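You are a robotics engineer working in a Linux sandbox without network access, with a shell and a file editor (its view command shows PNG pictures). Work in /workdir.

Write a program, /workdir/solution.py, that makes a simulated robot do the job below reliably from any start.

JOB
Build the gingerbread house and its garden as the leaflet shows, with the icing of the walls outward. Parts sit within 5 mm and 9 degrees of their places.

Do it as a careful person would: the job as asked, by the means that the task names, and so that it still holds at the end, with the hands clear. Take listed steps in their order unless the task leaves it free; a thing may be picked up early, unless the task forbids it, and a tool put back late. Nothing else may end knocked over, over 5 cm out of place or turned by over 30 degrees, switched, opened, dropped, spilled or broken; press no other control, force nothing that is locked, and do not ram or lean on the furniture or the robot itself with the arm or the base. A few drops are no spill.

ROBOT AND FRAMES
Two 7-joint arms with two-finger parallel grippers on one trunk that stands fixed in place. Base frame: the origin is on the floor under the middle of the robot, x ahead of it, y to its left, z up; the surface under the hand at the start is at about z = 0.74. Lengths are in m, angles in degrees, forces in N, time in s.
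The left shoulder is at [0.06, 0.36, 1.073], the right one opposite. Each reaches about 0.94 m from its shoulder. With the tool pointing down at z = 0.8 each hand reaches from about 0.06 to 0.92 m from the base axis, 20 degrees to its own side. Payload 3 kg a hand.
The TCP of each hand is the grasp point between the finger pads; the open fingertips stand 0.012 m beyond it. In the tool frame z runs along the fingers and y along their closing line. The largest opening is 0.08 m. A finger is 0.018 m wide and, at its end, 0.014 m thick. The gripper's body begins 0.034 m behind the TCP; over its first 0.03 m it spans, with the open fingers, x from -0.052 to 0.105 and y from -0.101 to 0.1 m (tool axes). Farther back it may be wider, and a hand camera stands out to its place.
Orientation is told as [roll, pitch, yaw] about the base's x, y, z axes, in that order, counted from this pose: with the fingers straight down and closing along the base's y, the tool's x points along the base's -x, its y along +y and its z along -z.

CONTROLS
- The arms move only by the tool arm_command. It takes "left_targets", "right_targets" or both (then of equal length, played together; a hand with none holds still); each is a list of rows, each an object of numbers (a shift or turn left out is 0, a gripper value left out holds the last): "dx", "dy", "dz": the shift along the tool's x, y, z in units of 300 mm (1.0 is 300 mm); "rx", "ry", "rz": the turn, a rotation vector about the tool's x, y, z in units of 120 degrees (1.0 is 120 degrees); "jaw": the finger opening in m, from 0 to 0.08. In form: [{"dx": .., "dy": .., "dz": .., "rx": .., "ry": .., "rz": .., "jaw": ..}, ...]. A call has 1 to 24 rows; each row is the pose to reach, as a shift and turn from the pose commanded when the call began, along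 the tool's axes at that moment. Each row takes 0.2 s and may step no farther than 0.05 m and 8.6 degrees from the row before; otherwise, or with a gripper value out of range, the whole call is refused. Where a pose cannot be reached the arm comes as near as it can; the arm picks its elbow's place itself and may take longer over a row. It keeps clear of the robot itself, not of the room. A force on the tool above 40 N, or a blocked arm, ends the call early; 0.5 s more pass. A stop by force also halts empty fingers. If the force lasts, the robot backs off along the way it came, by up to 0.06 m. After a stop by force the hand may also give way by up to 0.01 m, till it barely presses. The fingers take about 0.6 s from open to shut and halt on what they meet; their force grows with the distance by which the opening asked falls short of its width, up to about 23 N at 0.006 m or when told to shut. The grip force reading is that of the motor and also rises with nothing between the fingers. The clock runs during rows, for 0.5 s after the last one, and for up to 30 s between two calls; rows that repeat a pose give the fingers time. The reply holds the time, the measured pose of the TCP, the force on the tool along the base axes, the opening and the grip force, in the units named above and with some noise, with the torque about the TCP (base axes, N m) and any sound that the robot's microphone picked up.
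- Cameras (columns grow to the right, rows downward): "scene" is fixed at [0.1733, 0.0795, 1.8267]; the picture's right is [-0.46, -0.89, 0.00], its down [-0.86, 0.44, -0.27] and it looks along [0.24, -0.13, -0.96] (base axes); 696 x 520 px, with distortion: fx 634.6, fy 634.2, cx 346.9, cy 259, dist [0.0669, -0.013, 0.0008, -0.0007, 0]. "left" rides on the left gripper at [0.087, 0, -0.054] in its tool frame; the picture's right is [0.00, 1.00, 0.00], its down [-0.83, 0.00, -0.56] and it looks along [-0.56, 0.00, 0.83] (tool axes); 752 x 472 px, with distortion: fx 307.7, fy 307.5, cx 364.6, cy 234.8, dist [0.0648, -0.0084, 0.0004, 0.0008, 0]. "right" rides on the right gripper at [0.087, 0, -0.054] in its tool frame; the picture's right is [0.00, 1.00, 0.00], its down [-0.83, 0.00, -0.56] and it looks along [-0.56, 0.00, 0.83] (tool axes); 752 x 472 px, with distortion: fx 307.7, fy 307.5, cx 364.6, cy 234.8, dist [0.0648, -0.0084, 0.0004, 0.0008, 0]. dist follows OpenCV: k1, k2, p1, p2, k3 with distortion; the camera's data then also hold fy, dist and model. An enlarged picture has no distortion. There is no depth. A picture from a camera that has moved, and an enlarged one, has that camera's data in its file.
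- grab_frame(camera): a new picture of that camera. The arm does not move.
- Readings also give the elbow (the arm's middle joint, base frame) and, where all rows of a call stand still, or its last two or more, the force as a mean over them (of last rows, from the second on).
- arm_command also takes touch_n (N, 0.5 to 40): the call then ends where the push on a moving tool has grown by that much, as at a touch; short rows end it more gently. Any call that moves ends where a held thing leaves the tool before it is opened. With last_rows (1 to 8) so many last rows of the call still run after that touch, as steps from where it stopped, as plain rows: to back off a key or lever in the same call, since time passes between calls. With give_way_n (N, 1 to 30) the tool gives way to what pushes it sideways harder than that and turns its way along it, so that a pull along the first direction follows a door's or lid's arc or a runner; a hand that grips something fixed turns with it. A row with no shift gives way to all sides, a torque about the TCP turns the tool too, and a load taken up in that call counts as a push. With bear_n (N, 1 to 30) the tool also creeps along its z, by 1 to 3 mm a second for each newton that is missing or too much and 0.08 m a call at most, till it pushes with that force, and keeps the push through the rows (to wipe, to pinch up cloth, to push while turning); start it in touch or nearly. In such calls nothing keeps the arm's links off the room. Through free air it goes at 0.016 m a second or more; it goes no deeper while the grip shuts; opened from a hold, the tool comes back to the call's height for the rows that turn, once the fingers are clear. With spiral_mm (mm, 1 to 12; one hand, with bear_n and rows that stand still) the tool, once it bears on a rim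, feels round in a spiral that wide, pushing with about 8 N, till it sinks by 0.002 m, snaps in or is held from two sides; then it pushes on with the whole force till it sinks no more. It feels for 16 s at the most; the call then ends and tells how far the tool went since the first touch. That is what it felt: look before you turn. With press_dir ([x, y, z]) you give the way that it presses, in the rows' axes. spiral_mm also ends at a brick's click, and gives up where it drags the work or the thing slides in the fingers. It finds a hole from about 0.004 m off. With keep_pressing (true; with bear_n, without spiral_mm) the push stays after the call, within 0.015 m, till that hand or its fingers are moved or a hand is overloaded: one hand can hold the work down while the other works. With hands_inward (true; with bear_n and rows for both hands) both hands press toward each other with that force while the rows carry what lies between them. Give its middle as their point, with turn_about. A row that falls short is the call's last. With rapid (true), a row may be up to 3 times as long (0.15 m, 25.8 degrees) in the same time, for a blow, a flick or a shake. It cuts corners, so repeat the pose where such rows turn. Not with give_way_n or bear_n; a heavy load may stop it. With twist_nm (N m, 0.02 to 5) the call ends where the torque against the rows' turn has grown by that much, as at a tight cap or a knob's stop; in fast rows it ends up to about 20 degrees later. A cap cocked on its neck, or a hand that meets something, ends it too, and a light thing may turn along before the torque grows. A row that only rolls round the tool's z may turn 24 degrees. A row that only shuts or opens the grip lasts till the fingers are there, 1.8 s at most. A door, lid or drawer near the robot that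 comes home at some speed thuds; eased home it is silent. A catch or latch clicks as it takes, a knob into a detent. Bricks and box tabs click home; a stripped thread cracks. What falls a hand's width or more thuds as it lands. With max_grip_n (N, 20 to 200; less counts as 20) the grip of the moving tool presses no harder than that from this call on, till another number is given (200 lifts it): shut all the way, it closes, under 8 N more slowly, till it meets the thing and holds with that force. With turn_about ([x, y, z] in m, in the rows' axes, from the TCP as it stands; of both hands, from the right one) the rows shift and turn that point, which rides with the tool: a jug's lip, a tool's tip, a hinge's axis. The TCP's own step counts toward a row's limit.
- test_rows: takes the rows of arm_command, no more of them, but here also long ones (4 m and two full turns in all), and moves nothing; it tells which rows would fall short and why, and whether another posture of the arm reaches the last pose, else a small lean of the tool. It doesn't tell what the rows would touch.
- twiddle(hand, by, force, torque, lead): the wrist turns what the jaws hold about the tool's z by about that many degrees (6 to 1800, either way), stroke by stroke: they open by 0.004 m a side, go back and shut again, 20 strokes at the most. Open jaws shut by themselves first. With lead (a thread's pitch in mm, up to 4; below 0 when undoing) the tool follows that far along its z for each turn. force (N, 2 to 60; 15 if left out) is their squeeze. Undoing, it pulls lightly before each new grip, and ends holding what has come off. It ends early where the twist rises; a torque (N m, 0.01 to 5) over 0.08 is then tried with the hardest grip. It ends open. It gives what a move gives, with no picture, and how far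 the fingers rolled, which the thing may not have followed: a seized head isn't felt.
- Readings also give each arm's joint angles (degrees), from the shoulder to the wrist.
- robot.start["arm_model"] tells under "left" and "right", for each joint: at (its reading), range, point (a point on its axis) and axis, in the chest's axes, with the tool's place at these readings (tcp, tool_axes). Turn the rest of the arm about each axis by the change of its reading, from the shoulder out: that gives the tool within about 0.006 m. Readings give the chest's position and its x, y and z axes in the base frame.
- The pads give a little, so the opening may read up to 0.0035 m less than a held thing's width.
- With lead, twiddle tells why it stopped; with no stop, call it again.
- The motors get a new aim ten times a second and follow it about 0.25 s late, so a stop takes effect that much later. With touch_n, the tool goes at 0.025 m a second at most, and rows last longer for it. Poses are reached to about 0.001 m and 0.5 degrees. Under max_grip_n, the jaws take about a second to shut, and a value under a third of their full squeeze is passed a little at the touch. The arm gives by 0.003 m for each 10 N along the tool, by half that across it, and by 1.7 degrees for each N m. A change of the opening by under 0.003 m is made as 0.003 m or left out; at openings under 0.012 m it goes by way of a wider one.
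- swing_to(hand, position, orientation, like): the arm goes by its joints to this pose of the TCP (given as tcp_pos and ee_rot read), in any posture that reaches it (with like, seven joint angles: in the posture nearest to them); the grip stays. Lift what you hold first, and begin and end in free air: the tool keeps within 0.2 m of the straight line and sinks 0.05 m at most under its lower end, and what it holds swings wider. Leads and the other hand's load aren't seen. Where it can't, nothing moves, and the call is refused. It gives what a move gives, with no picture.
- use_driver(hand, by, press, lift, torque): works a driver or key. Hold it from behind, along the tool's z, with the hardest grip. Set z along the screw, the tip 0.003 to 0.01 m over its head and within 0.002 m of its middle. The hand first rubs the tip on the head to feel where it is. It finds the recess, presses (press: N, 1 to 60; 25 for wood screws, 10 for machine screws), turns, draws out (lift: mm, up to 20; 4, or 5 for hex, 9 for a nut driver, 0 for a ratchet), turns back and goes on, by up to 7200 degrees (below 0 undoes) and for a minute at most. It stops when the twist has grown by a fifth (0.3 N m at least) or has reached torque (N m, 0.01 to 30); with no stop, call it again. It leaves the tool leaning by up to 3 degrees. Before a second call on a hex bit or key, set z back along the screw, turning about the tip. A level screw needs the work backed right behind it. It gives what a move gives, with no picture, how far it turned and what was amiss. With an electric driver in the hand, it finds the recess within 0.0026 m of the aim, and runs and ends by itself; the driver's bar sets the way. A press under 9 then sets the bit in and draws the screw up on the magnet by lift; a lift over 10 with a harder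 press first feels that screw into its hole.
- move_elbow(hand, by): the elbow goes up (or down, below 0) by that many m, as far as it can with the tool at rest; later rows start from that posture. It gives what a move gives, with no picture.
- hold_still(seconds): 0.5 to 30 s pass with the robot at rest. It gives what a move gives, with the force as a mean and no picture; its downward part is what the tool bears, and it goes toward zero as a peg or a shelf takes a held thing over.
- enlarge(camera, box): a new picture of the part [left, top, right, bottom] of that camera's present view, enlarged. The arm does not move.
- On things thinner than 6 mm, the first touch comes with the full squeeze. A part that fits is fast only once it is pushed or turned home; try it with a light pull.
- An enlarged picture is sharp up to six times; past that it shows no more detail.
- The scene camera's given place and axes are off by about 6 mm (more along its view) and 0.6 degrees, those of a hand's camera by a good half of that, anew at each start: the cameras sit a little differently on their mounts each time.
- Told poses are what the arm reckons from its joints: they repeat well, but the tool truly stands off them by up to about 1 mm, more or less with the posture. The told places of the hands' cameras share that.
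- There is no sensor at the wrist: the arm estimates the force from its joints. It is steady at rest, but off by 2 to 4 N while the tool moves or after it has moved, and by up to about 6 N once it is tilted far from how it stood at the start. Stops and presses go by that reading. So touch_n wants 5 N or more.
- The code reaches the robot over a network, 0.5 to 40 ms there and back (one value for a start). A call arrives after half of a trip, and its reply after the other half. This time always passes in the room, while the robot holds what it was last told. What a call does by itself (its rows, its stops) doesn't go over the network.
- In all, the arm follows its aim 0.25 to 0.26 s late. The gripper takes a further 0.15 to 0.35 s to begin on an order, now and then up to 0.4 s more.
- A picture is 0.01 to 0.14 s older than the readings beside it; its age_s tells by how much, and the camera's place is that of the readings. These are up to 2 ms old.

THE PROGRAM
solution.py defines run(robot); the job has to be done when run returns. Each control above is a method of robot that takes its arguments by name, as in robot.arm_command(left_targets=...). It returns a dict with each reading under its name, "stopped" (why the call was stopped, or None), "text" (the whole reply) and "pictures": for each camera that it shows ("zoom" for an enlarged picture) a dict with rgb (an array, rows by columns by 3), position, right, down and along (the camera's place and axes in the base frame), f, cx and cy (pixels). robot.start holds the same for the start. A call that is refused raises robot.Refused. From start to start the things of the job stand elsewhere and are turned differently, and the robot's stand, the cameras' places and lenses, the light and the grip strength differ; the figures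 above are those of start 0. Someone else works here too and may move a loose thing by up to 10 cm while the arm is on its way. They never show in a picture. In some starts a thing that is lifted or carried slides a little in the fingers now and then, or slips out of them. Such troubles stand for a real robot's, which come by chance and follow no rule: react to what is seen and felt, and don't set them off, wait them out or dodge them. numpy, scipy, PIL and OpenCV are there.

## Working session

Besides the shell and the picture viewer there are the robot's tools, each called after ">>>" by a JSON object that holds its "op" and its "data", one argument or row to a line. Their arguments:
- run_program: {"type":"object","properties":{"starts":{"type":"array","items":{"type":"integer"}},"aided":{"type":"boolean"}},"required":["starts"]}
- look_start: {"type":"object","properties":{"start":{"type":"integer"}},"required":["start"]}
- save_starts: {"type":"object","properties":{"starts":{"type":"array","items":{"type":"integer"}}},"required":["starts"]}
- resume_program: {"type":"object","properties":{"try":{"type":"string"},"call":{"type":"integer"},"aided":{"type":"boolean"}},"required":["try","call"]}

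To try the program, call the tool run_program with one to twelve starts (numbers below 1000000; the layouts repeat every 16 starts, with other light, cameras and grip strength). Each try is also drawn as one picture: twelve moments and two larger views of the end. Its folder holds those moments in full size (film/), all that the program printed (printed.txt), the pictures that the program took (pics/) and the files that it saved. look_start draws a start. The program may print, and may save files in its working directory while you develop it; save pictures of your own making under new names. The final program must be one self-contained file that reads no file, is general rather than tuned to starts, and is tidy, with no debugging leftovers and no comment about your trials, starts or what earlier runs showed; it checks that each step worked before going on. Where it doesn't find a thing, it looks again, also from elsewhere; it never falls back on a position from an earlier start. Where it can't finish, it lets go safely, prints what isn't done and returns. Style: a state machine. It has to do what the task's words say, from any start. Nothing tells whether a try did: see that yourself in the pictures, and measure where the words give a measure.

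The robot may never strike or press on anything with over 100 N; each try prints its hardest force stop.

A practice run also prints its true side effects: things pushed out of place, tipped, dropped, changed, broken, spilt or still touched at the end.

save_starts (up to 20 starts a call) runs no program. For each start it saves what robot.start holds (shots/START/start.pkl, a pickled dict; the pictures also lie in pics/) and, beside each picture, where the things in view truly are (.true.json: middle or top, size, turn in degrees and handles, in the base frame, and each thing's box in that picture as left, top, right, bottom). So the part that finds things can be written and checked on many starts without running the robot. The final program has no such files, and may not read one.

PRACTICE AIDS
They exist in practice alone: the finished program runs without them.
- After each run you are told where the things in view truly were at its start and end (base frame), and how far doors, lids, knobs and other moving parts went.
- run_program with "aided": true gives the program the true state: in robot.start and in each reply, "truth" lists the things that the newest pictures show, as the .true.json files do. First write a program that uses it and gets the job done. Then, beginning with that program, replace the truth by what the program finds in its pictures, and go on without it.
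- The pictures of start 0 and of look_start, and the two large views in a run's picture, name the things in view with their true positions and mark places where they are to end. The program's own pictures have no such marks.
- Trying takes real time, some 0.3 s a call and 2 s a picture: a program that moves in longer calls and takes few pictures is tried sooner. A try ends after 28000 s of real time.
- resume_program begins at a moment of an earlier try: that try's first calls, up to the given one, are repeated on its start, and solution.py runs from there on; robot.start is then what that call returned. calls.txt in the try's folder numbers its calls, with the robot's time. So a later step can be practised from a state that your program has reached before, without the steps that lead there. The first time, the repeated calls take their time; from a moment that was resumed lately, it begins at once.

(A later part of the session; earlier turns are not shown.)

View /workdir/pics/a.png

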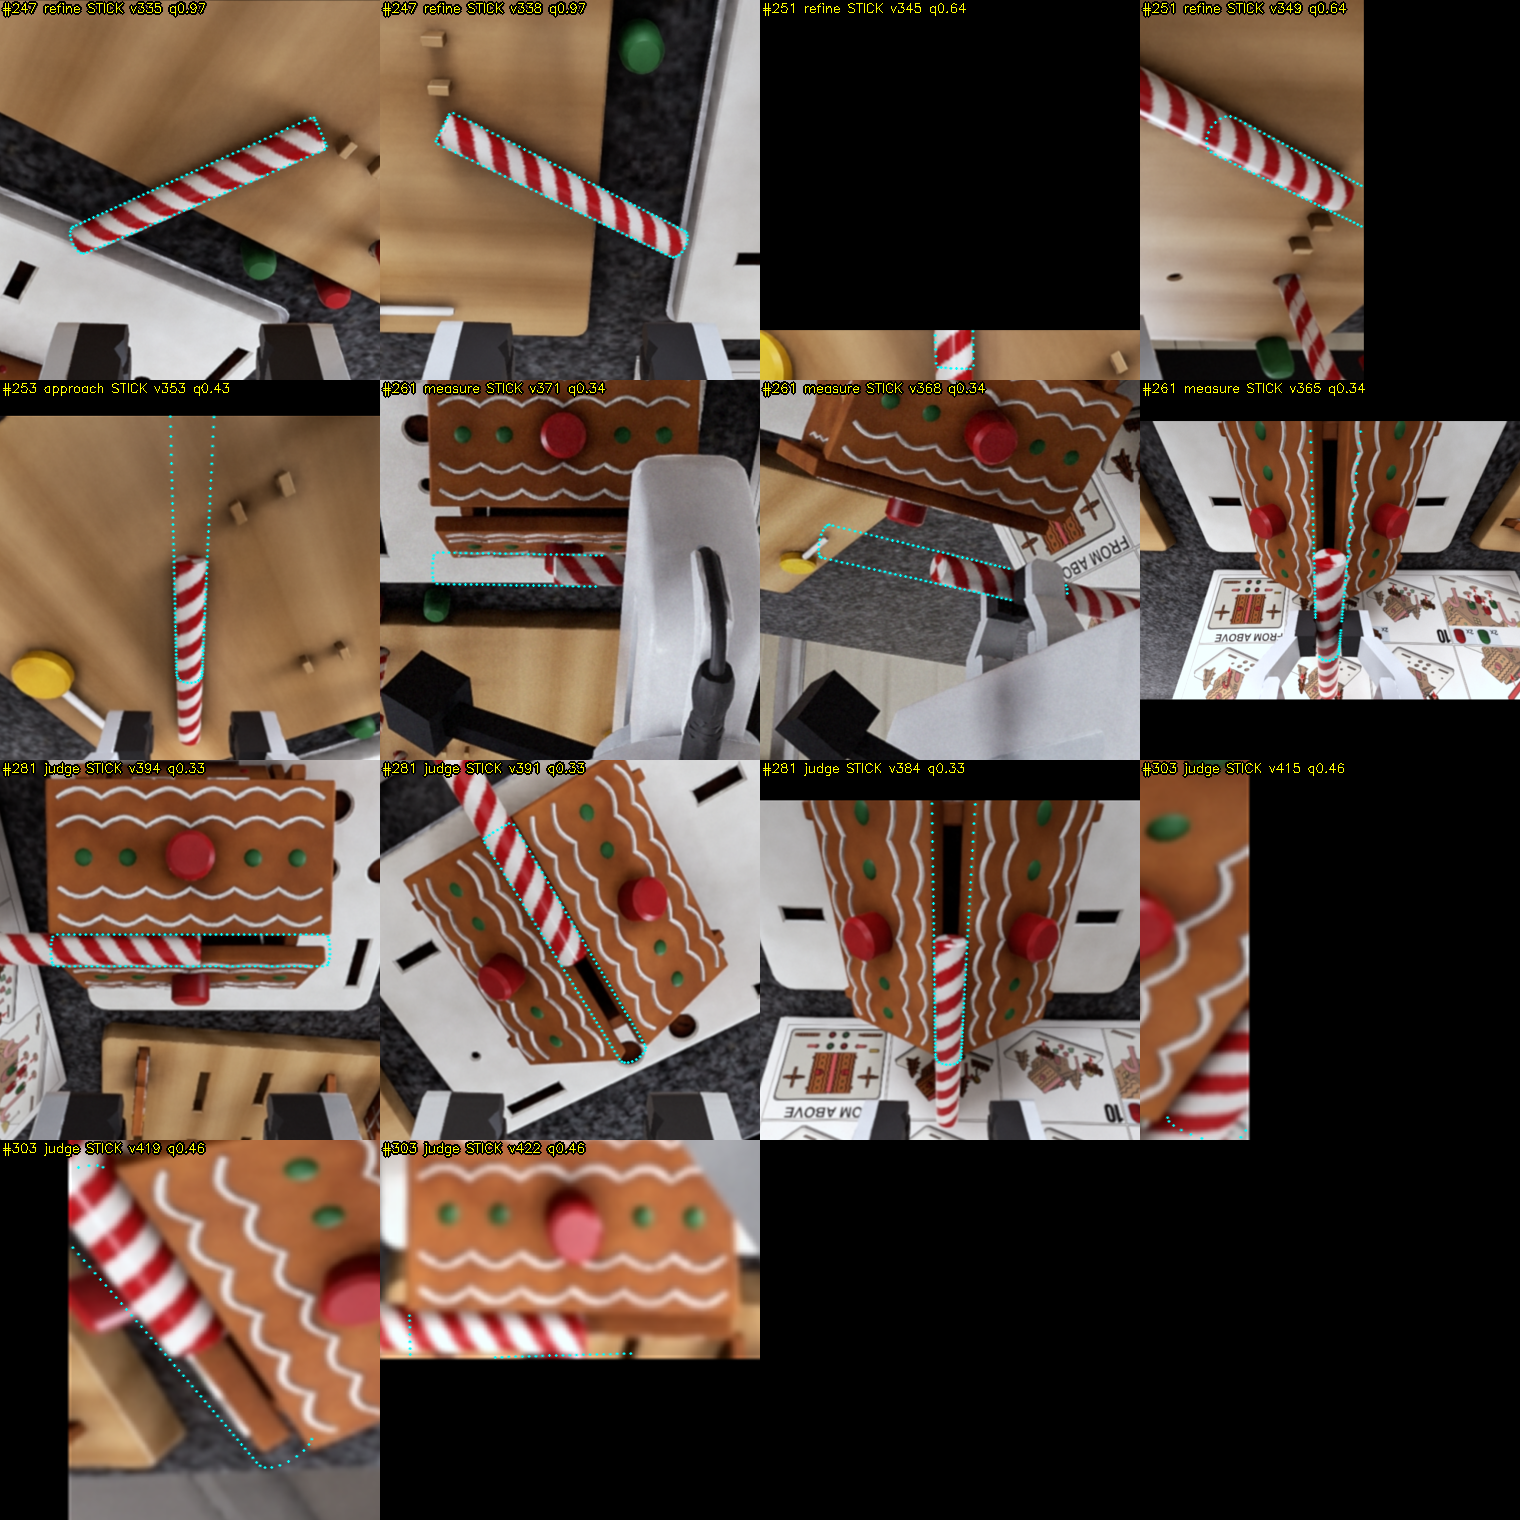

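```bash
cd /workdir && wc -l dev/src/*.py && cat dev/src/70_job.py
```

```text
    92 dev/src/10_geometry.py
   195 dev/src/20_shapes.py
   334 dev/src/30_vision.py
   113 dev/src/35_search.py
   229 dev/src/40_parts.py
   217 dev/src/50_arm.py
   353 dev/src/60_plan.py
   556 dev/src/65_world.py
   470 dev/src/70_job.py
  2559 total


# ------------------------------------------------------------------------------------------ job

State = Enum("State", "SURVEY NEXT CHOOSE SEARCH STUDY PLAN DRAG PICK HAND_OVER CARRY ALIGN MEASURE SEAT RELEASE "
                      "VERIFY INSPECT RECOVER LET_GO PARK DONE")


class Job:
    """The state machine.  Each state is a method that returns the next state or raises a Setback."""

    PATIENCE = 12
    SLIP_TURNS = (-32, -17, 17, 32)

    def __init__(self, robot):
        self.world = World(Rig(robot))
        self.strategy = Strategy(self.world)
        self.surveyed, self.inspections = False, 0
        # The present step: the part that it needs, and the part that is being moved for it.
        self.step, self.setbacks, self.searches, self.redone = None, 0, 0, 0
        self.needed = self.part = self.last_seen = None
        # The present move: its plan, where the part came from, and how it is being set down.
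        self.route = self.origin = self.arm = self.wide = None
        self.stance = self.seat_pose = self.height = self.failed = None
        self.way, self.drift, self.failures, self.seatings, self.measures, self.short = UP, np.eye(4), 0, 0, 0, 0.0
        self.hold_doubted = self.witnessed = self.base_checked = False

    def run(self):
        state = State.SURVEY
        while state is not State.DONE:
            try:
                state = getattr(self, state.name.lower())()
            except Setback as setback:
                print(f"{self.step.kind.name if self.step else 'table'}, {state.name.lower()}: {setback}")
                self.setbacks, self.failed = self.setbacks + 1, state
                following = State.RECOVER if self.setbacks < self.PATIENCE + 3 else State.LET_GO
                state = {State.LET_GO: State.PARK, State.PARK: State.DONE}.get(state, following)
        for step in self.steps_left():
            print(f"Not done: {step.kind.name}")

    def steps_left(self):
        return [step for step in STEPS if not any(part.step is step for part in self.world.parts)]

    def candidates(self):
        return [part for part in self.world.unbuilt() if part.kind is self.step.kind]

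    @property
    def strict(self):
        """Whether a part that is only just within its bounds is still worth seating anew."""
        return self.redone < 4 and self.setbacks < 7

    # Finding out what to do.

    def survey(self):
        self.world.survey()
        self.surveyed = True
        return State.NEXT

    def next(self):
        left = self.steps_left()
        self.step, self.last_seen = left[0] if left else None, None
        self.setbacks = self.searches = self.redone = 0
        for arm in self.world.arms:
            arm.mishaps = []
        return State.CHOOSE if left else State.INSPECT

    def choose(self):
        """Of the parts that would do for the step, takes the easiest; but first one that is a hindrance."""
        parts = [part for part in self.candidates() if part.pose is not None]
        if self.setbacks >= self.PATIENCE:
            return State.PARK
        if len(parts) < sum(step.kind is self.step.kind for step in self.steps_left()) and not (parts and self.searches > 3):
            return State.SEARCH
        goal = self.strategy.goal(self.step)

        def effort(part):
            if norm(part.pose[:3, 3] - goal.pose[:3, 3]) < 45:
                return 0
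            plan = self.strategy.direct(part, goal)
            return plan.cost if plan else 99 + part.detours // 3 - part.centre[2] / 100 - part.pose[2, 2]

        self.needed = min(parts, key=effort) if len(parts) > 1 else parts[0]
        self.part = self.strategy.hindrance(self.step, self.needed) or self.needed
        return State.PLAN if self.part.slab is self.world.rack else State.STUDY

    def search(self):
        """Looks for the step's parts, first where one was last seen and then farther and farther from there."""
        world, from_rack = self.world, any(self.step.kind is kind for kind, _ in RACK_PARTS)
        near = self.last_seen if self.last_seen is not None else (world.rack if from_rack else world.board).centre
        places = [slab.centre + (x, 0, 0) for slab in world.slabs for x in (0, 150, -150)]
        places += [world.board.centre + (0, -170, 0), world.rack.centre + (0, 170, 0)]
        places = [near, *sorted(places, key=lambda place: norm((place - near)[:2]) + 150 * (norm((place - near)[:2]) < 70))]
        self.searches += 1
        if self.searches == 2:
            world.recheck()
        world.sweep(places[(self.searches - 1) % len(places)], world.unbuilt())
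        for part in self.candidates():
            if part.pose is None and part.trace is not None:
                world.pry(part)
        if all(part.pose is None for part in self.candidates()):
            raise Setback("not found")
        return State.CHOOSE

    def study(self):
        """Looks closely at the chosen part, to know just how it lies."""
        world, part = self.world, self.part
        if self.setbacks >= self.PATIENCE:
            return State.PARK
        self.last_seen = part.centre
        views = world.study(part)
        found = world.fit_part(part, views)
        if found.quality < 0.7 and not part.slab:
            other = world.discover(part, views, part.centre, part.shape.radius)
            found = other if other and other.quality > found.quality + 0.1 else found
        if found.quality > (0.35 if part.slab else 0.55):
            part.pose = found.pose
            world.face(part, views)
            return State.PLAN
        self.setbacks += 0.5
        if world.recheck():
            return State.CHOOSE
        part.pose, part.slab, self.searches = None, None, 0
        return State.SEARCH

    def plan(self):
        """Plans to bring the part to its place, to set it down in a better way first or to clear what hinders it."""
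        part, strategy, due = self.part, self.strategy, self.part is self.needed
        if due and self.world.in_place(part.pose, self.step, self.strict):
            part.slab, part.step = self.world.base, self.step
            return State.NEXT
        goal = strategy.goal(next(step for step in self.steps_left() if step.kind is part.kind))
        self.route = strategy.route(part, goal, None if due else self.needed)
        if self.route:
            drag = self.route.pick.cost + self.setbacks > 11 and part.detours < 3 and strategy.drag(part)
            return State.DRAG if drag and drag.stance.cost < 0 else State.PICK
        if strategy.within_reach(part):
            part.detours += 1
            raise Setback(f"no grip would bring the {part.kind.name} to a free place")
        self.part = strategy.obstacle(part) or part
        return State.DRAG if self.part is part else State.STUDY

    # Moving a part.

    def approach(self, arm, stance, opening):
        """Brings the hand over the part and looks at it once more.  Returns the tool's pose for it, None if it is gone."""
        world, part = self.world, self.part
        self.arm, self.wide, self.way, self.height, self.last_seen = arm, opening, stance.way, None, part.centre
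        arm.mishaps.append(stance.tool)
        arm.grip(opening)
        above = shifted(backed_off(stance.tool, self.way), 35 * self.way)
        joints = arm.chain.follow(stance.joints, above)
        world.bring(arm, above, stance.joints if joints is None else joints)
        view = arm.look(part.centre, part.shape.radius + 15)
        found = fit(part, [view], world.scene(part), (1, 1, 0.3, 0.3, 0.3, 1), (4, 2.5, 1.5), frame(part.centre))
        if found.quality < 0.4 and view.fill(part, world.scene(part))[1] > 0.25:
            self.setbacks += 1
            return None
        return shifted(stance.tool, (found.quality > 0.4) * (moved(found.pose, part.shape.centre) - part.centre))

    def drag(self):
        """Slides a part that lies too tight for a grip to where there is room, with the shut fingers."""
        world, part, drag = self.world, self.part, self.strategy.drag(self.part)
        part.detours += 1
        if not drag:
            raise Setback(f"no grip would do for the {part.kind.name}")
        arm, tool = drag.arm, self.approach(drag.arm, drag.stance, 0)
        if tool is None:
            return State.STUDY
        arm.move(backed_off(tool, self.way), 5, touch=10)
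        arm.move(tool, 2.5, touch=8)
        if drag.push[2]:
            arm.glide(raised(tool, -9), 0.8, touch=5)
            arm.glide(raised(arm.tool, -0.6), 0.6)
        arm.glide(shifted(arm.tool, drag.shift + 5 * drag.push * (1, 1, 0)), 3, touch=11 if drag.push[2] else 7)
        arm.glide(shifted(arm.tool, -4 * drag.push), 2)
        part.pose, self.setbacks = shifted(part.pose, (arm.tool - tool)[:3, 3] * (1, 1, 0)), self.setbacks + 1
        self.open_and_rise()
        world.sweep(part.centre, world.unbuilt())
        return State.CHOOSE

    def grasp(self, arm, hold):
        """Closes the fingers on the part, which then is the arm's load."""
        part = self.part
        arm.pinch(hold.width)
        if not (arm.gripping() and -5.5 < arm.opening - hold.width < 2.5 and arm.opening > 2):
            raise Setback(f"the fingers closed to {arm.opening:.0f} mm")
        part.shape = part.kind.shape.squashed(hold.tool[:3, 1], min((arm.opening + 0.3 + arm.squeeze / 50) / hold.width, 1))
        arm.load, arm.held, self.failures, self.seatings, self.drift = part, inverse(hold.tool), 0, 0, np.eye(4)

    def pick(self):
        """Grips the part and lifts it."""
        part, (_, arm, hold, stance, target, relay) = self.part, self.route
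        tool = self.approach(arm, stance, hold.width + 2 * stance.gap)
        if tool is None:
            return State.STUDY
        arm.move(backed_off(tool, self.way), 5, touch=10)
        arm.move(tool, 2.5, touch=8)
        self.grasp(arm, hold)
        arm.mishaps.pop()
        self.hold_doubted, self.base_checked = target.depth > 10 and (part.pegged or not part.slab), False
        self.origin = part.slab and Target(part.pose, part.slab, part.kind.depth, RETURN_DROPS)
        way, part.slab = part.pose[:3, 2] if part.slab and part.kind.depth else self.way, None
        arm.move(shifted(arm.tool, way * 25), 4)
        self.way = UP
        return State.HAND_OVER if relay else State.CARRY

    def hand_over(self):
        """Holds the part upright in the air, and takes it over from above with the other hand."""
        world, part, giver, (offer, posture, onward) = self.world, self.part, self.arm, self.route.relay
        taker, tool, wide = onward.arm, onward.pick.tool, onward.hold.width + 2 * onward.pick.gap
        self.check_hold()
        world.park(taker)
        world.bring(giver, offer, posture)
        self.check_hold()
        taker.grip(wide)
        joints = taker.chain.follow(onward.pick.joints, raised(tool, 200))
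        if joints is None or not world.planner(taker).visit([(raised(tool, 200), joints)]):
            raise Setback("the hands cannot meet")
        try:
            taker.move(raised(tool, 50), 15)
            taker.move(tool, 2.5, touch=8)
            self.grasp(taker, onward.hold)
        except Setback:
            taker.grip(wide)
            taker.move(raised(tool, 200))
            raise
        slab, pose = world.vacancies(part.kind)[0]
        self.arm, self.route, self.origin = taker, onward, Target(pose, slab, part.kind.depth, RETURN_DROPS)
        giver.load, self.hold_doubted = None, True
        giver.grip(self.wide)
        giver.move(giver.tool @ frame((0, 0, -60)), 5)
        taker.move(raised(taker.tool, 150))
        return State.CARRY

    def check_hold(self):
        if not self.arm.gripping():
            raise Setback("the part slipped out of the fingers")
        self.part.pose = self.drift @ self.arm.tool @ self.arm.held

    def tool_at(self, height, askew=False):
        """Where the tool has to be told to go for the held part to stand at a height over its place."""
        middle = frame(self.seat_pose[:3, 3])
        pose = raised(middle @ frame(rz=askew * self.route.target.turn) @ inverse(middle) @ self.seat_pose, height)
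        return inverse(self.drift) @ pose @ inverse(self.arm.held)

    def carry(self):
        """Brings the part over its place, to where it hangs clear of all round it."""
        world, arm, part, target = self.world, self.arm, self.part, self.route.target
        self.drift, self.measures, self.witnessed = np.eye(4), 0, False
        self.check_hold()
        planner = world.planner(arm)
        self.stance = planner.best_stance(planner.relief.placings(part.kind, inverse(arm.held), self.route.hold.width, target))
        if not self.stance:
            self.failures += 5
            raise Setback("the part cannot be set down with this grip")
        self.seat_pose, self.wide = self.stance.tool @ arm.held, self.route.hold.width + 2 * self.stance.gap
        heights = np.arange(target.depth + 12 + 20 * self.hold_doubted, 150, 4)
        poses = np.array([self.tool_at(height, True) @ arm.held for height in heights])
        self.height = heights[np.argmax(planner.relief.clearance(moved(poses, part.kind.shape.skin)) >= 7)]
        above = self.tool_at(self.height, True)
        arm.mishaps.append(self.stance.tool)
        if norm(offset(arm.tool, above)) < 25:
            arm.move(above, 4, touch=10)
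        else:
            joints = arm.chain.follow(self.stance.joints, above)
            world.bring(arm, above, self.stance.joints if joints is None else joints)
        arm.mishaps.pop()
        return State.ALIGN

    # Setting a part down.

    def look_at_place(self):
        """The view from the hand.  On the base, it tells how far the hand truly stands off its told pose."""
        world, view, before = self.world, self.arm.look(), self.world.base.pose
        if self.route.target.slab is world.base and angle(view.origin - self.route.target.mouth, UP) < 70:
            if world.follow(world.base, [view]):
                self.seat_pose = world.base.pose @ inverse(before) @ self.seat_pose
                self.drift = world.anchor(view, self.seat_pose[:3, 3])
            elif not self.base_checked:
                self.base_checked = not world.recheck()
                raise Setback("the base was not seen in its place")
        return view

    def looks_at_place(self):
        """The same, after the view of the other hand if that still stands by as a witness."""
        views = [self.look_at_place()]
        if self.witnessed:
            place = moved(self.seat_pose, self.part.shape.centre)
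            views.insert(0, self.arm.other.look(place, self.part.shape.radius + 55))
            self.world.anchor(views[0], place)
        return views

    def has_turned(self, views, margin):
        """Whether the views show the part to have turned in the fingers, as clearly as the margin asks."""
        self.check_hold()
        part, tool, scene = self.part, self.drift @ self.arm.tool, self.world.scene(self.part)
        believed = fit(part, views, scene, (0.5, 0.4, 0.5, 0.4, 0.6, 0.4), (2.5, 1.5), tool)
        rival = max((fit(Body(part.shape, tool @ frame(ry=turn) @ self.arm.held), views, scene, (1, 0.3, 1, 0.4, 4, 0.4),
                         (5, 3, 1.5), tool) for turn in self.SLIP_TURNS), key=lambda found: found.quality * found.support)
        return (rival.quality > believed.quality + margin and rival.support > (1 + margin) * believed.support + 20 * margin
                and difference(part.kind.shape, rival.pose, part.pose)[1] > 8)

    def align(self):
        """Checks the part against its place, and lowers it to just over the mouth."""
        depth = self.route.target.depth
        self.check_hold()
        if (self.has_turned([self.look_at_place()], 0.2 if self.measures else 0.08) or self.hold_doubted) and self.measures < 2:
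            return State.MEASURE
        if self.height < depth + 25:
            return State.SEAT
        self.arm.move(self.tool_at(self.height - 4, True), 3, touch=8)
        self.height = depth + 12
        self.arm.move(self.tool_at(self.height, True), 2.5, touch=7)
        return State.ALIGN

    def measure(self):
        """Finds how the part sits in the fingers, with the other hand's camera looking at it from the side."""
        world, arm, part = self.world, self.arm, self.part
        self.height = max(self.height, self.route.target.depth + 32)
        arm.move(self.tool_at(self.height, True), 5, touch=10)
        view = self.look_at_place()
        self.check_hold()
        witness, tool = world.planner(arm.other), self.drift @ arm.tool
        witness.others = np.array([arm.joints, self.stance.joints])
        views = world.examine(part, view, witness)
        guesses = [(0, part.pose), (0.06, raised(part.pose, -7)), (0.1, raised(part.pose, -14))]
        guesses += [(0.08, tool @ frame(ry=turn) @ arm.held) for turn in self.SLIP_TURNS]
        spread = np.array([2, 0.6, 2, 2.5, 5, 2.5]) * (1 if len(views) > 1 else 0.3)
        fits = [(fit(Body(part.shape, pose), views, world.scene(part), spread, (6, 4, 2.5, 1.5), tool), doubt)
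                for doubt, pose in guesses]
        found = max(fits, key=lambda pair: pair[0].quality - pair[1] * (1 + 20 / (pair[0].support + 1)))[0]
        if found.quality > 0.35:
            arm.held = inverse(tool) @ found.pose
        self.hold_doubted, self.witnessed, self.measures = False, len(views) > 1, self.measures + 1
        return State.ALIGN

    def seat(self):
        """Lowers the part gently into its place; after two misses, each time a little to another side."""
        arm, target, drop = self.arm, self.route.target, self.stance.drop
        self.seatings += 1
        if self.seatings > 2:
            self.drift = shifted(self.drift, 1.4 * frame(rz=120 * self.seatings)[:3, 0])
        if not target.slab and self.failures:
            arm.glide(self.tool_at(drop), 1.5, 7)
            return State.RELEASE
        if target.turn:
            arm.move(self.tool_at(self.height - 2), 2, touch=10)
        arm.move(self.tool_at(max(target.depth, drop) + 5), 2, touch=7)
        goal = self.tool_at(drop)
        if not arm.glide(goal, 1.5, 7, self.tool_at(max(target.depth, drop) + 3)) and arm.tool[2, 3] > goal[2, 3] + 2:
            arm.glide(goal, 1.0, 9)
        self.check_hold()
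        self.short = arm.tool[2, 3] - goal[2, 3]
        if self.short > np.clip(target.depth - 5.5 - drop, 2.5 if target.slab else 7, 8):
            raise Setback(f"the part was held up {self.short:.0f} mm over its place")
        if target.depth and self.seatings < 4 and self.has_turned(self.looks_at_place(), 0.2):
            raise Setback("the part has turned in the fingers")
        return State.RELEASE

    def open_and_rise(self):
        arm = self.arm
        if arm.load:
            arm.load.shape, arm.load = arm.load.kind.shape, None
        arm.grip(self.wide)
        arm.move(backed_off(arm.tool, self.way), 5)
        arm.move(shifted(arm.tool, 35 * self.way), 10)
        self.way = UP

    def release(self):
        """Lets go.  The lollipop is first leaned on the rim of its wide hole, so that it does not topple across it."""
        arm, part, target = self.arm, self.part, self.route.target
        if part.kind is LOLLY and target.step:
            arm.glide(shifted(arm.tool, 3.3 * unit(np.cross(arm.tool[:3, 1], UP))), 1.2)
        part.pose, part.slab, part.detours = self.seat_pose, target.slab, part.detours + (not target.step)
        self.open_and_rise()
        if target is self.origin:
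            self.last_seen, self.searches = self.world.base.centre, 0
            return State.SEARCH
        return State.VERIFY if target.step else State.CHOOSE

    def verify(self):
        """Checks that the part sits in its place: from the hands as they stand and, in any doubt, from the side."""
        world, part = self.world, self.part
        views = self.looks_at_place()
        part.pose = shifted(self.seat_pose, -self.step.aside * world.base.pose[:3, 0])
        found, bar = world.judge(part, views), 0.6
        if found.quality < bar or self.short > 2 or not world.in_place(found.pose, self.step, True):
            found = world.judge(part, world.examine(part, views[-1]))
            bar = 0.45 if self.short > 2 else 0.2 if part.kind.depth > 10 else 0.38
        if found.quality < bar or not world.in_place(found.pose, self.step, self.strict):
            self.redone += 1
            self.condemn(part, found)
            raise Setback("the part does not sit in its place")
        part.pose, part.step = found.pose, self.step
        return State.NEXT

    def condemn(self, part, found):
        """Takes back the belief that the part is built in."""
        near = norm(found.pose[:3, 3] - part.pose[:3, 3]) < 12 and part.kind.depth > 10
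        part.pose, part.slab, part.step = found.pose if found.quality > 0.4 else None, part.slab if near else None, None

    def inspect(self):
        """Looks over the whole house, and does again what is no longer in its place."""
        world = self.world
        self.inspections += 1
        if self.inspections > 3:
            return State.PARK
        points = np.vstack([part.marks[::8] for part in world.parts])
        views = world.views_of(points, world.scene(), 4, (300,), (30, 50), None)
        if not world.follow(world.base, views) and world.recheck():
            return State.INSPECT
        for view in views:
            world.anchor(view, world.base.centre)
        faults = {}
        for part in world.parts:
            found = world.judge(part, views)
            if found.quality < 0.45 or not world.in_place(found.pose, part.step, False):
                closer = world.examine(part, None)
                found = world.judge(part, closer)
                missing = any(fill < 0.4 and shown > 0.3 for fill, shown in (view.fill(part, world.scene(part))
                                                                             for view in closer))
                if missing or (found.quality > 0.5 and not world.in_place(found.pose, part.step, False)):
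                    faults[part] = found
        for part, found in faults.items():
            print(f"{part.kind.name}: no longer in its place")
            self.condemn(part, found)
        return State.NEXT if self.steps_left() else State.PARK

    # When things go wrong, and at the end.

    def recover(self):
        """After a setback: tries again with the part if it is still held, or puts it back; else begins the step anew."""
        arm = self.arm
        if not self.surveyed:
            return State.SURVEY if self.setbacks < 3 else State.PARK
        if arm and arm.load and arm.gripping():
            if self.height and norm((arm.tool @ arm.held - self.seat_pose)[:2, 3]) < 15:
                arm.move(raised(arm.tool, max(self.tool_at(self.height)[2, 3] - arm.tool[2, 3], 0)), 3)
            self.hold_doubted = True
            self.failures += 2 if self.failed in (State.HAND_OVER, State.CARRY) else 1
            if self.failures >= 5 or (self.setbacks >= self.PATIENCE and self.route.target.step):
                arm.mishaps.append(self.route.pick.tool)
                self.check_hold()
                untried = self.route.target is not self.origin and self.origin
                self.origin = self.strategy.refuge(arm, self.route.hold.width, untried)
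                self.route, self.failures, self.seatings = self.route._replace(target=self.origin, relay=None), 0, 0
            return State.HAND_OVER if self.route.relay else State.CARRY
        if arm and arm.load:
            self.part.pose, self.last_seen, self.searches = None, arm.tool[:3, 3], 0
            self.open_and_rise()
            return State.SEARCH
        if arm and arm.tool[2, 3] < self.world.table + 160:
            self.open_and_rise()
        return State.CHOOSE if self.step else State.INSPECT

    def let_go(self):
        """Lowers what is still held until it touches something, and leaves it there."""
        if self.arm and self.arm.load:
            self.arm.glide(raised(self.arm.tool, self.world.table + 15 - self.arm.tool[2, 3]), 3, touch=6)
            self.open_and_rise()
        return State.PARK

    def park(self):
        for arm in self.world.arms:
            self.world.park(arm)
        return State.DONE


def run(robot):
    Job(robot).run()
```

```bash
cd /workdir && cat dev/src/60_plan.py
```

```text
# ------------------------------------------------------------------------------------- planning

# The room left between the part and each open finger, how far the tool stands off the part's middle, and the cost.
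# A loose part in a tight place may be gripped off its middle: the fingers nudge it there.
GAPS = ((7, 0, 0), (4, 0, 0.4), (2.5, 0, 1.2))
WIDE_GAPS = ((14, 0, 0), (9, 0, 1.5))
NUDGES = ((4, 2.8, 1.8), (4, -2.8, 1.8), (3, 4, 3.5), (3, -4, 3.5))

Stance = namedtuple("Stance", "cost tool way gap drop joints", defaults=(0, 0, None))
Plan = namedtuple("Plan", "cost arm hold pick target relay", defaults=(None,))
Drag = namedtuple("Drag", "arm stance push shift")
Relay = namedtuple("Relay", "tool joints onward")


class Relief:
    """The height of the scene over each square millimetre.  A hand clear of it is also clear on its way up.

    That way is given as the shift for each millimetre of height; it may lean, to lead out from under the eaves.
    """

    CORNER, SIZE = np.array([100, -850]), (1700, 950)
    MARGINS = (0.6, 1, 2, 3, 5, 8, 24)
    FINGERS = np.vstack([moved(body.pose, FINGER.skin) for body in hand_bodies(np.eye(4), 0)[1:]])
    SIDES = np.repeat([0.5, -0.5], len(FINGER.skin))

    def __init__(self, bodies, table, way=UP):
        self.table, self.way, self.known = table, way, {}
        height = np.full(self.SIZE, table, np.float32)
        for body in bodies:
            for corners, planes in zip(body.shape.pieces, body.shape.planes):
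                cells = self.cells(moved(body.pose, corners))
                (x0, y0), (x1, y1) = cells.min(0), cells.max(0) + 1
                x, y = np.meshgrid(np.arange(x0, x1) + self.CORNER[0], np.arange(y0, y1) + self.CORNER[1])
                starts = moved(inverse(body.pose), np.stack([x, y, 0 * x + table], -1))
                enter, leave = crossing(planes, starts, way @ body.pose[:3, :3])
                height[y0:y1, x0:x1] = np.maximum(height[y0:y1, x0:x1], np.where(enter < leave, table + leave, 0))
        self.levels, grown = [], 0
        for margin in self.MARGINS:
            for _ in range(grown, int(margin)):
                grown += 1
                height = cv2.dilate(height, cv2.getStructuringElement(cv2.MORPH_RECT if grown % 2 == 0 else cv2.MORPH_CROSS, (3, 3)))
            self.levels.append(height.ravel())

    def cells(self, points):
        feet = points[..., :2] - (points[..., 2:] - self.table) * self.way[:2] if self.way[:2].any() else points[..., :2]
        return np.clip(feet - self.CORNER + 0.5, 0, np.subtract(self.SIZE[::-1], 1)).astype(int)

    def height(self, points):
        return self.levels[0][self.cells(points) @ (1, self.SIZE[1])]

    def clearance(self, points, most=8):
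        """For each set of points, the margin by which it stands clear; below zero where it does not."""
        cells = self.cells(points)
        cells = cells[..., 1] * self.SIZE[1] + cells[..., 0]
        return np.max([np.minimum((points[..., 2] - level[cells]).min(-1), margin)
                       for margin, level in zip(self.MARGINS, self.levels) if margin <= most], 0)

    def hand_clearance(self, tools, openings):
        """The same for a hand at each of some poses; its body needs more room than its fingers."""
        spans = np.reshape(openings, (-1, 1, 1)) * tools[:, None, :3, 1]
        room = np.minimum(self.clearance(moved(tools, self.FINGERS[::6]) + spans * self.SIDES[::6, None], 0.6),
                          self.clearance(moved(tools, PALM.corners), 0.6))
        free = np.flatnonzero(room > 0)
        for some in np.split(free, range(100, free.size, 100)) if free.size else ():
            room[some] = np.minimum(self.clearance(moved(tools[some], self.FINGERS) + spans[some] * self.SIDES[:, None]),
                                    self.clearance(moved(tools[some], PALM.skin)) * 1.25 - 2)
        return room

    def stances(self, tools, widths, drops, gaps, turn=None):
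        """The best way to stand at each of these poses with the fingers open, after its number; the cheapest first."""
        widths, least, best = np.broadcast_to(widths, len(tools)), np.zeros(len(tools)), {}
        index = np.flatnonzero((tools[:, 2, 2] < -0.35) & (np.abs(tools[:, 2, 1]) < 0.62))
        least[index[self.clearance(moved(raised(tools[index], drops[-1][0]), PALM.skin[::9]), 0.6) > 0]] = np.inf
        for (drop, drop_cost), (gap, aside, gap_cost) in itertools.product(drops, gaps):
            index = np.flatnonzero(least > drop_cost + gap_cost)
            if not index.size:
                continue
            poses, openings = tools[index] @ frame((0, aside, 0)), widths[index] + 2 * gap
            room = self.hand_clearance(raised(poses, drop), openings)
            askew = (np.abs(poses[:, :3, 1] @ self.way) > 0.08) & (room > 0)
            if askew.any():
                room[askew] = np.minimum(room[askew], self.hand_clearance(
                    backed_off(raised(poses[askew], drop), self.way), openings[askew]))
            if turn is not None:
                room = np.minimum(room, self.hand_clearance(turn @ poses, widths[index]))
            for k, pose, cost in zip(index, poses, tightness(room) + drop_cost + gap_cost):
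                if cost < least[k]:
                    least[k] = cost
                    best[k] = Stance(cost + (angle(pose[:3, 2], -UP) / 50) ** 2 + norm(self.way - UP), pose, self.way, gap, drop)
        return sorted(best.items(), key=lambda entry: entry[1].cost)

    def pickings(self, part, grips, gaps=None):
        """Those of the holds by which the part can be taken where it is, each with its stances."""
        poses, found = levelled(part.kind, part.pose) @ part.kind.spins, {}
        tools = (poses @ np.reshape([hold.tool for hold in grips], (-1, 1, 4, 4))).reshape(-1, 4, 4)
        widths = np.repeat([hold.width for hold in grips], len(poses))
        for k, stance in self.stances(tools, widths, ((0, 0),), gaps or (GAPS if part.slab else GAPS + NUDGES)):
            found.setdefault(k // len(poses), []).append(stance)
        return [(grips[k], stances) for k, stances in found.items()]

    def placings(self, kind, grip, width, target):
        """The stances for setting down a part that is held with the tool at grip in its frame."""
        key = grip.tobytes(), target
            tools, turn = levelled(kind, target.pose) @ kind.spins @ grip, target.entry if target.turn else None
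            self.known[key] = [stance for _, stance in self.stances(tools, width, target.drops, GAPS, turn)]

    def crowding(self, points, floor):
        """How closely things stand round the points; the farther off they are, the taller they have to be to count."""
        ring = turned([(radius, 0) for radius in (12, 25, 45, 70, 100)], 16)
        crowded = ramp(self.height(points[:, None] + ring) - floor - np.minimum(norm(ring) / 2, 32), -6, 6)
        return np.sqrt(crowded.mean(0)).mean()


def tightness(room):
    """The cost of passing things at this distance."""
    return np.where(room >= 0.9, 6 / np.maximum(room, 0.9) - 0.75, np.inf)


def backed_off(tool, way):
    """The tool drawn back from a grip, as nearly along the way up as the open fingers allow."""
    closing = tool[..., :3, 1]
    return shifted(tool, 18 * unit(way - closing * (closing @ way)[..., None]))


def contacts(part, push):
    """Poses of the tool, drawn at random, from which the shut fingers would meet the part on a short move along push.

    Each comes with a cost, which grows as the contact lies off the part's middle or depends on the aim.
    """
    random, middle = np.random.default_rng(0), part.marks.mean(0)
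    yaws, tilts, rolls = random.uniform((0, 0, 0), (360, 60, 360), (3000, 3)).T
    turns = Rotation.from_euler("ZYZ", np.c_[yaws, tilts, rolls], degrees=True).as_rotvec(degrees=True)
    tools = twist(np.c_[random.choice(part.marks, len(turns)), turns]) @ DOWN @ frame((0, 0, -12))
    tips = Relief.FINGERS[Relief.FINGERS[:, 2] > -8]
    tools = shifted(tools, np.outer(np.abs(tools[:, 2, :2]) @ (9, 14.5), UP))
    downward = twist(np.r_[middle, 90 * np.cross(UP, push)]) @ frame(-middle)
    own, fingers = Relief([Body(part.shape, downward @ part.pose)], 0), moved(downward @ tools, tips)
    gaps = np.array([fingers[..., 2] - own.height(fingers + miss) for miss in [0 * UP, *turned([(2.5, 0)], 4)]])
    touching = gaps[0] < gaps[0].min(1, keepdims=True) + 1.5
    levers = norm((np.einsum("tp,tpk->tk", touching, fingers) / touching.sum(1)[:, None] - middle)[:, :2])
    costs = levers / (12 if push[2] else 6) + 1.5 * np.ptp(gaps.min(2), axis=0) + (tilts / 45) ** 2
    good = (costs < 8) & (gaps[0].min(1) < 100)
    return shifted(tools, np.outer(gaps[0].min(1) - 5, push))[good], costs[good]


class Planner:
    """Chooses postures, grips, ways and viewpoints for an arm among the things of a scene."""

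    BALL = unit(np.vstack([turned([(1, 0), (0.8, -0.6), (0.4, -0.9)], 8), -UP]))
    HAND = np.array([(0, -65, -70), (0, 0, -70), (0, 65, -70), (85, 0, -65), (0, 0, 0), (0, 0, 55.0)])
    LIFTS = (0, 35, 70, 110, 160, 220, 290)
    WAYPOINTS = ((430, 330, 1130, 0), (350, 540, 1120, 20), (480, 150, 1120, -45), (480, 300, 1080, 80), (420, 300, 1100, -100))

    def __init__(self, arm, relief):
        self.arm, self.chain, self.relief, self.known = arm, arm.chain, relief, {}
        self.others = None

    def hand_points(self):
        """Points on the hand and on what it holds, in the tool's frame."""
        load = [Body(self.arm.load.kind.shape, self.arm.held)] if self.arm.load else []
        return np.vstack([moved(body.pose, body.shape.skin[::2]) for body in hand_bodies(np.eye(4), self.arm.opening) + load])

    def outline(self, chain, joints):
        """The balls of an arm and of its hand."""
        centres, radii = chain.spheres(joints)
        return (np.concatenate([centres, moved(chain.forward(joints)[0], self.HAND)], 1),
                np.r_[radii, 55, 55, 55, 35, 55, 55])

    def slack(self, joints, of_other=False):
        """By how much the arm in each posture keeps farther than it must off the scene, the trunk and the other arm."""
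        centres, radii = self.outline(self.chain, joints)
        points = (centres[:, :, None] + radii[:, None, None] * self.BALL)[:, :-len(self.HAND)].reshape(len(joints), -1, 3)
        slacks = [self.relief.clearance(points) - 8, (norm(centres[..., :2]) - radii - 130).min(1),
                  (centres[:, 4:, 0] - radii[4:] - 110).min(1)]
        if of_other:
            other = self.arm.other
            others, sizes = self.outline(other.chain, other.joints[None] if self.others is None else self.others)
            slacks.append((norm(centres[:, None, :, None] - others[:, None]) - radii[:, None] - sizes - 25).min((1, 2, 3)))
        return np.minimum(np.array(slacks).T, 0)

    def is_free(self, joints):
        return joints is not None and not self.slack(joints[None]).any()

    def posture(self, tool, lift=0.0, of_other=False):
        """The cost and the joint angles of the best posture for the pose from which the tool can also rise, or None."""
        joints, reached = self.chain.solve(tool, np.vstack([self.chain.SEEDS, self.arm.joints]), True)
        joints = joints[reached & ~self.slack(joints, of_other).any(1)]
        costs = self.chain.strain(joints) + norm(joints - self.arm.joints) / 400
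        for k in np.argsort(costs)[:4]:
            above = self.chain.follow(joints[k], raised(tool, lift)) if lift else joints[k]
            if above is not None:
                return costs[k] + max(self.chain.strain(above) - self.chain.strain(joints[k]), 0), joints[k]
        return None

    def best_stance(self, stances, bound=np.inf):
        """The stance that is cheapest with its posture and the mishaps near it counted, or None."""
        best = None
        for stance in stances:
            if stance.cost >= bound:
                break
            tool = raised(stance.tool, stance.drop)
            key = tuple(np.round(np.r_[tool[:3, :3].ravel() * 12, tool[:3, 3] / 60]))
                self.known[key] = self.posture(tool, 130)
            if self.known[key]:
                mishaps = sum(norm(offset(tool, other) / (30, 30, 30, 25, 25, 25)) < 1 for other in self.arm.mishaps)
                cost = stance.cost + 0.5 * self.known[key][0] + 2.5 * mishaps
                joints = self.chain.follow(self.known[key][1], tool) if cost < bound else None
                if self.is_free(joints) and all(self.is_free(self.chain.follow(joints, raised(tool, lift))) for lift in (45, 90, 130)):
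                    bound, best = cost, stance._replace(cost=cost, joints=joints)
        return best

    def plan(self, kind, pickings, target, bound=np.inf):
        """The cheapest way to bring a part to the target with one of the holds by which it can be taken, or None."""
        options, best = [], None
        for hold, pick in pickings:
            if hold.cost + pick[0].cost < bound and (place := self.relief.placings(kind, hold.tool, hold.width, target)):
                options.append((hold.cost + pick[0].cost + place[0].cost, hold, pick, place))
        for least, hold, pick, place in sorted(options, key=lambda option: option[0]):
            if least >= bound:
                break
            pick = self.best_stance(pick, bound - hold.cost - place[0].cost)
            place = pick and self.best_stance(place, bound - hold.cost - pick.cost)
            if place:
                bound = hold.cost + pick.cost + place.cost
                best = Plan(bound, self.arm, hold, pick, target)
        return best

    def way(self, origin, goal):
        """From one posture to another: how far to rise first, and the postures before and after the swing; or None."""
        points = self.hand_points()

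        def ends(joints):
            tool = self.chain.forward(joints[None])[0][0]
            for lift in self.LIFTS:
                joints = self.chain.follow(joints, raised(tool, lift)) if lift else joints
                if joints is None:
                    return
                if self.relief.clearance(moved(raised(tool, lift), points), 24) >= 18:
                    yield lift, joints

        least = np.minimum(1.2 * self.slack(origin[None], True), (0, -20, -20, 0))
        for (rise, start), (_, end) in sorted(itertools.product(ends(origin), ends(goal)), key=lambda p: p[0][0] + p[1][0]):
            path = np.linspace(start, end, 5 + int(np.abs(end - start).max() / 2.5))
            if ((self.relief.clearance(moved(self.chain.forward(path)[0], points), 24) >= 15).all()
                    and (self.slack(path, True) >= least).all()):
                return rise, start, end
        return None

    def routes(self, goal):
        """The chains of ways that lead to a posture: the direct one, and those by way of a high pose."""
        if direct := self.way(self.arm.joints, goal):
            yield [direct]
        for x, y, z, yaw in self.WAYPOINTS:
            if via := self.posture(frame((x, y * self.arm.side, z), rz=yaw * self.arm.side) @ DOWN, of_other=True):
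                if (second := self.way(via[1], goal)) and (first := self.way(self.arm.joints, via[1])):
                    yield [first, second]

    def legs(self, start, end):
        """The postures at which to break a swing so that the tool keeps near straight lines."""
        places = self.chain.forward(np.linspace(start, end, 9))[0][:, :3, 3]
        bow = norm(places - np.linspace(places[0], places[-1], 9)).max()
        if bow < 110 and places[:, 2].min() > places[[0, -1], 2].min() - 25 and np.abs(end - start).max() < 130:
            return [end]
        return self.legs(start, (start + end) / 2) + self.legs((start + end) / 2, end)

    def travel(self, goal, route):
        """Brings the tool to the goal: up, across by swings of the joints, and down.  Returns whether it could."""
        for rise, start, end in route:
            if rise:
                self.arm.move(raised(self.arm.tool, rise))
            if not all(self.arm.swing(posture) for posture in self.legs(start, end)):
                return False
        if norm(offset(self.arm.tool, goal)) <= 6:
            return True
        if not self.arm.glide(goal, 5.0, touch=12):
            raise Setback(f"the {self.arm.name} hand met something on its way")
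        return self.arm.stands_at(goal)

    def go(self, tool):
        """Travels to a pose in the best posture for it; if need be from higher up, and then from farther off the trunk.

        Returns whether there was a way.
        """
        for rise, ahead in ((0, 0), (60, 0), (120, 90)) if (posture := self.posture(tool, of_other=True)) else ():
            if rise and self.arm.tool[2, 3] < tool[2, 3] + 200:
                self.arm.glide(raised(self.arm.tool, rise), 10)
            if ahead and self.arm.tool[0, 3] < 430:
                self.arm.glide(shifted(self.arm.tool, (ahead, 0, 0)), 5, touch=10)
            if self.visit([(tool, posture[1])]):
                return True
        return False

    def visit(self, stops):
        """Travels to the first of some poses with postures to which there is a way.  Returns whether there was one."""
        return any(self.travel(tool, route) for tool, joints in stops[:5] for route in self.routes(joints))

    def aimed(self, point, distance, yaw, slant):
        """The tool's pose at which its camera looks at the point, from a slant off the vertical."""
        tool = frame(ry=angle(self.arm.mount[:3, 2], UP) - slant, rz=yaw) @ DOWN
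        camera = tool @ self.arm.mount
        return shifted(tool, point - distance * camera[:3, 2] - camera[:3, 3])

    def viewpoints(self, point, distances, slants, worth, yaws=range(0, 360, 30)):
        """Reachable poses for a look at the point, with their postures, the best first by what each camera is worth."""
        tools = np.array([self.aimed(point, *choice) for choice in itertools.product(distances, yaws, slants)])
        tools = tools[self.relief.clearance(moved(tools, self.hand_points()), 24) >= 20]
        costs = [norm(tool[:3, 3] - point) / 250 - worth(self.arm.camera(tool)) for tool in tools]
        found = []
        for k in np.argsort(costs):
            if len(found) > 2 and costs[k] > found[0][0]:
                break
            if posture := self.posture(tools[k], of_other=True):
                found = sorted(found + [(costs[k] + 0.25 * posture[0], tools[k], posture[1])], key=lambda entry: entry[0])
        return [entry[1:] for entry in found]


def levelled(kind, pose):
    """The pose; of a round part, the one of its equal poses in which its y axis lies level."""
    if len(kind.spins) <= 2 or abs(pose[2, 2]) > 0.99:
        return pose
    return pose @ frame(rz=heading(pose[2, :2]))


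class Target:
    """Where to set a part down: its pose, the slab that takes it, how deep it goes in and how high it may be let go.

    A target with a step is the part's place in the house.
    """

    def __init__(self, pose, slab=None, depth=0, drops=((0.8, 0), (2, 1), (4, 2)), step=None):
        self.slab, self.depth, self.drops, self.step = slab, depth, drops, step
        self.local = inverse(slab.pose) @ pose if slab else pose
        self.turn = step.entry_turn if step else 0

    @property
    def pose(self):
        return self.slab.pose @ self.local if self.slab else self.local

    @property
    def mouth(self):
        """The point over the target at the height of its slab's top."""
        return np.r_[self.pose[:2, 3], self.slab.pose[2, 3]]

    @property
    def entry(self):
        """The motion that lifts the part from its place to where it is turned straight on its way down."""
        middle = frame(self.pose[:3, 3])
        return raised(middle @ frame(rz=self.turn), self.depth + 12) @ inverse(middle)
```

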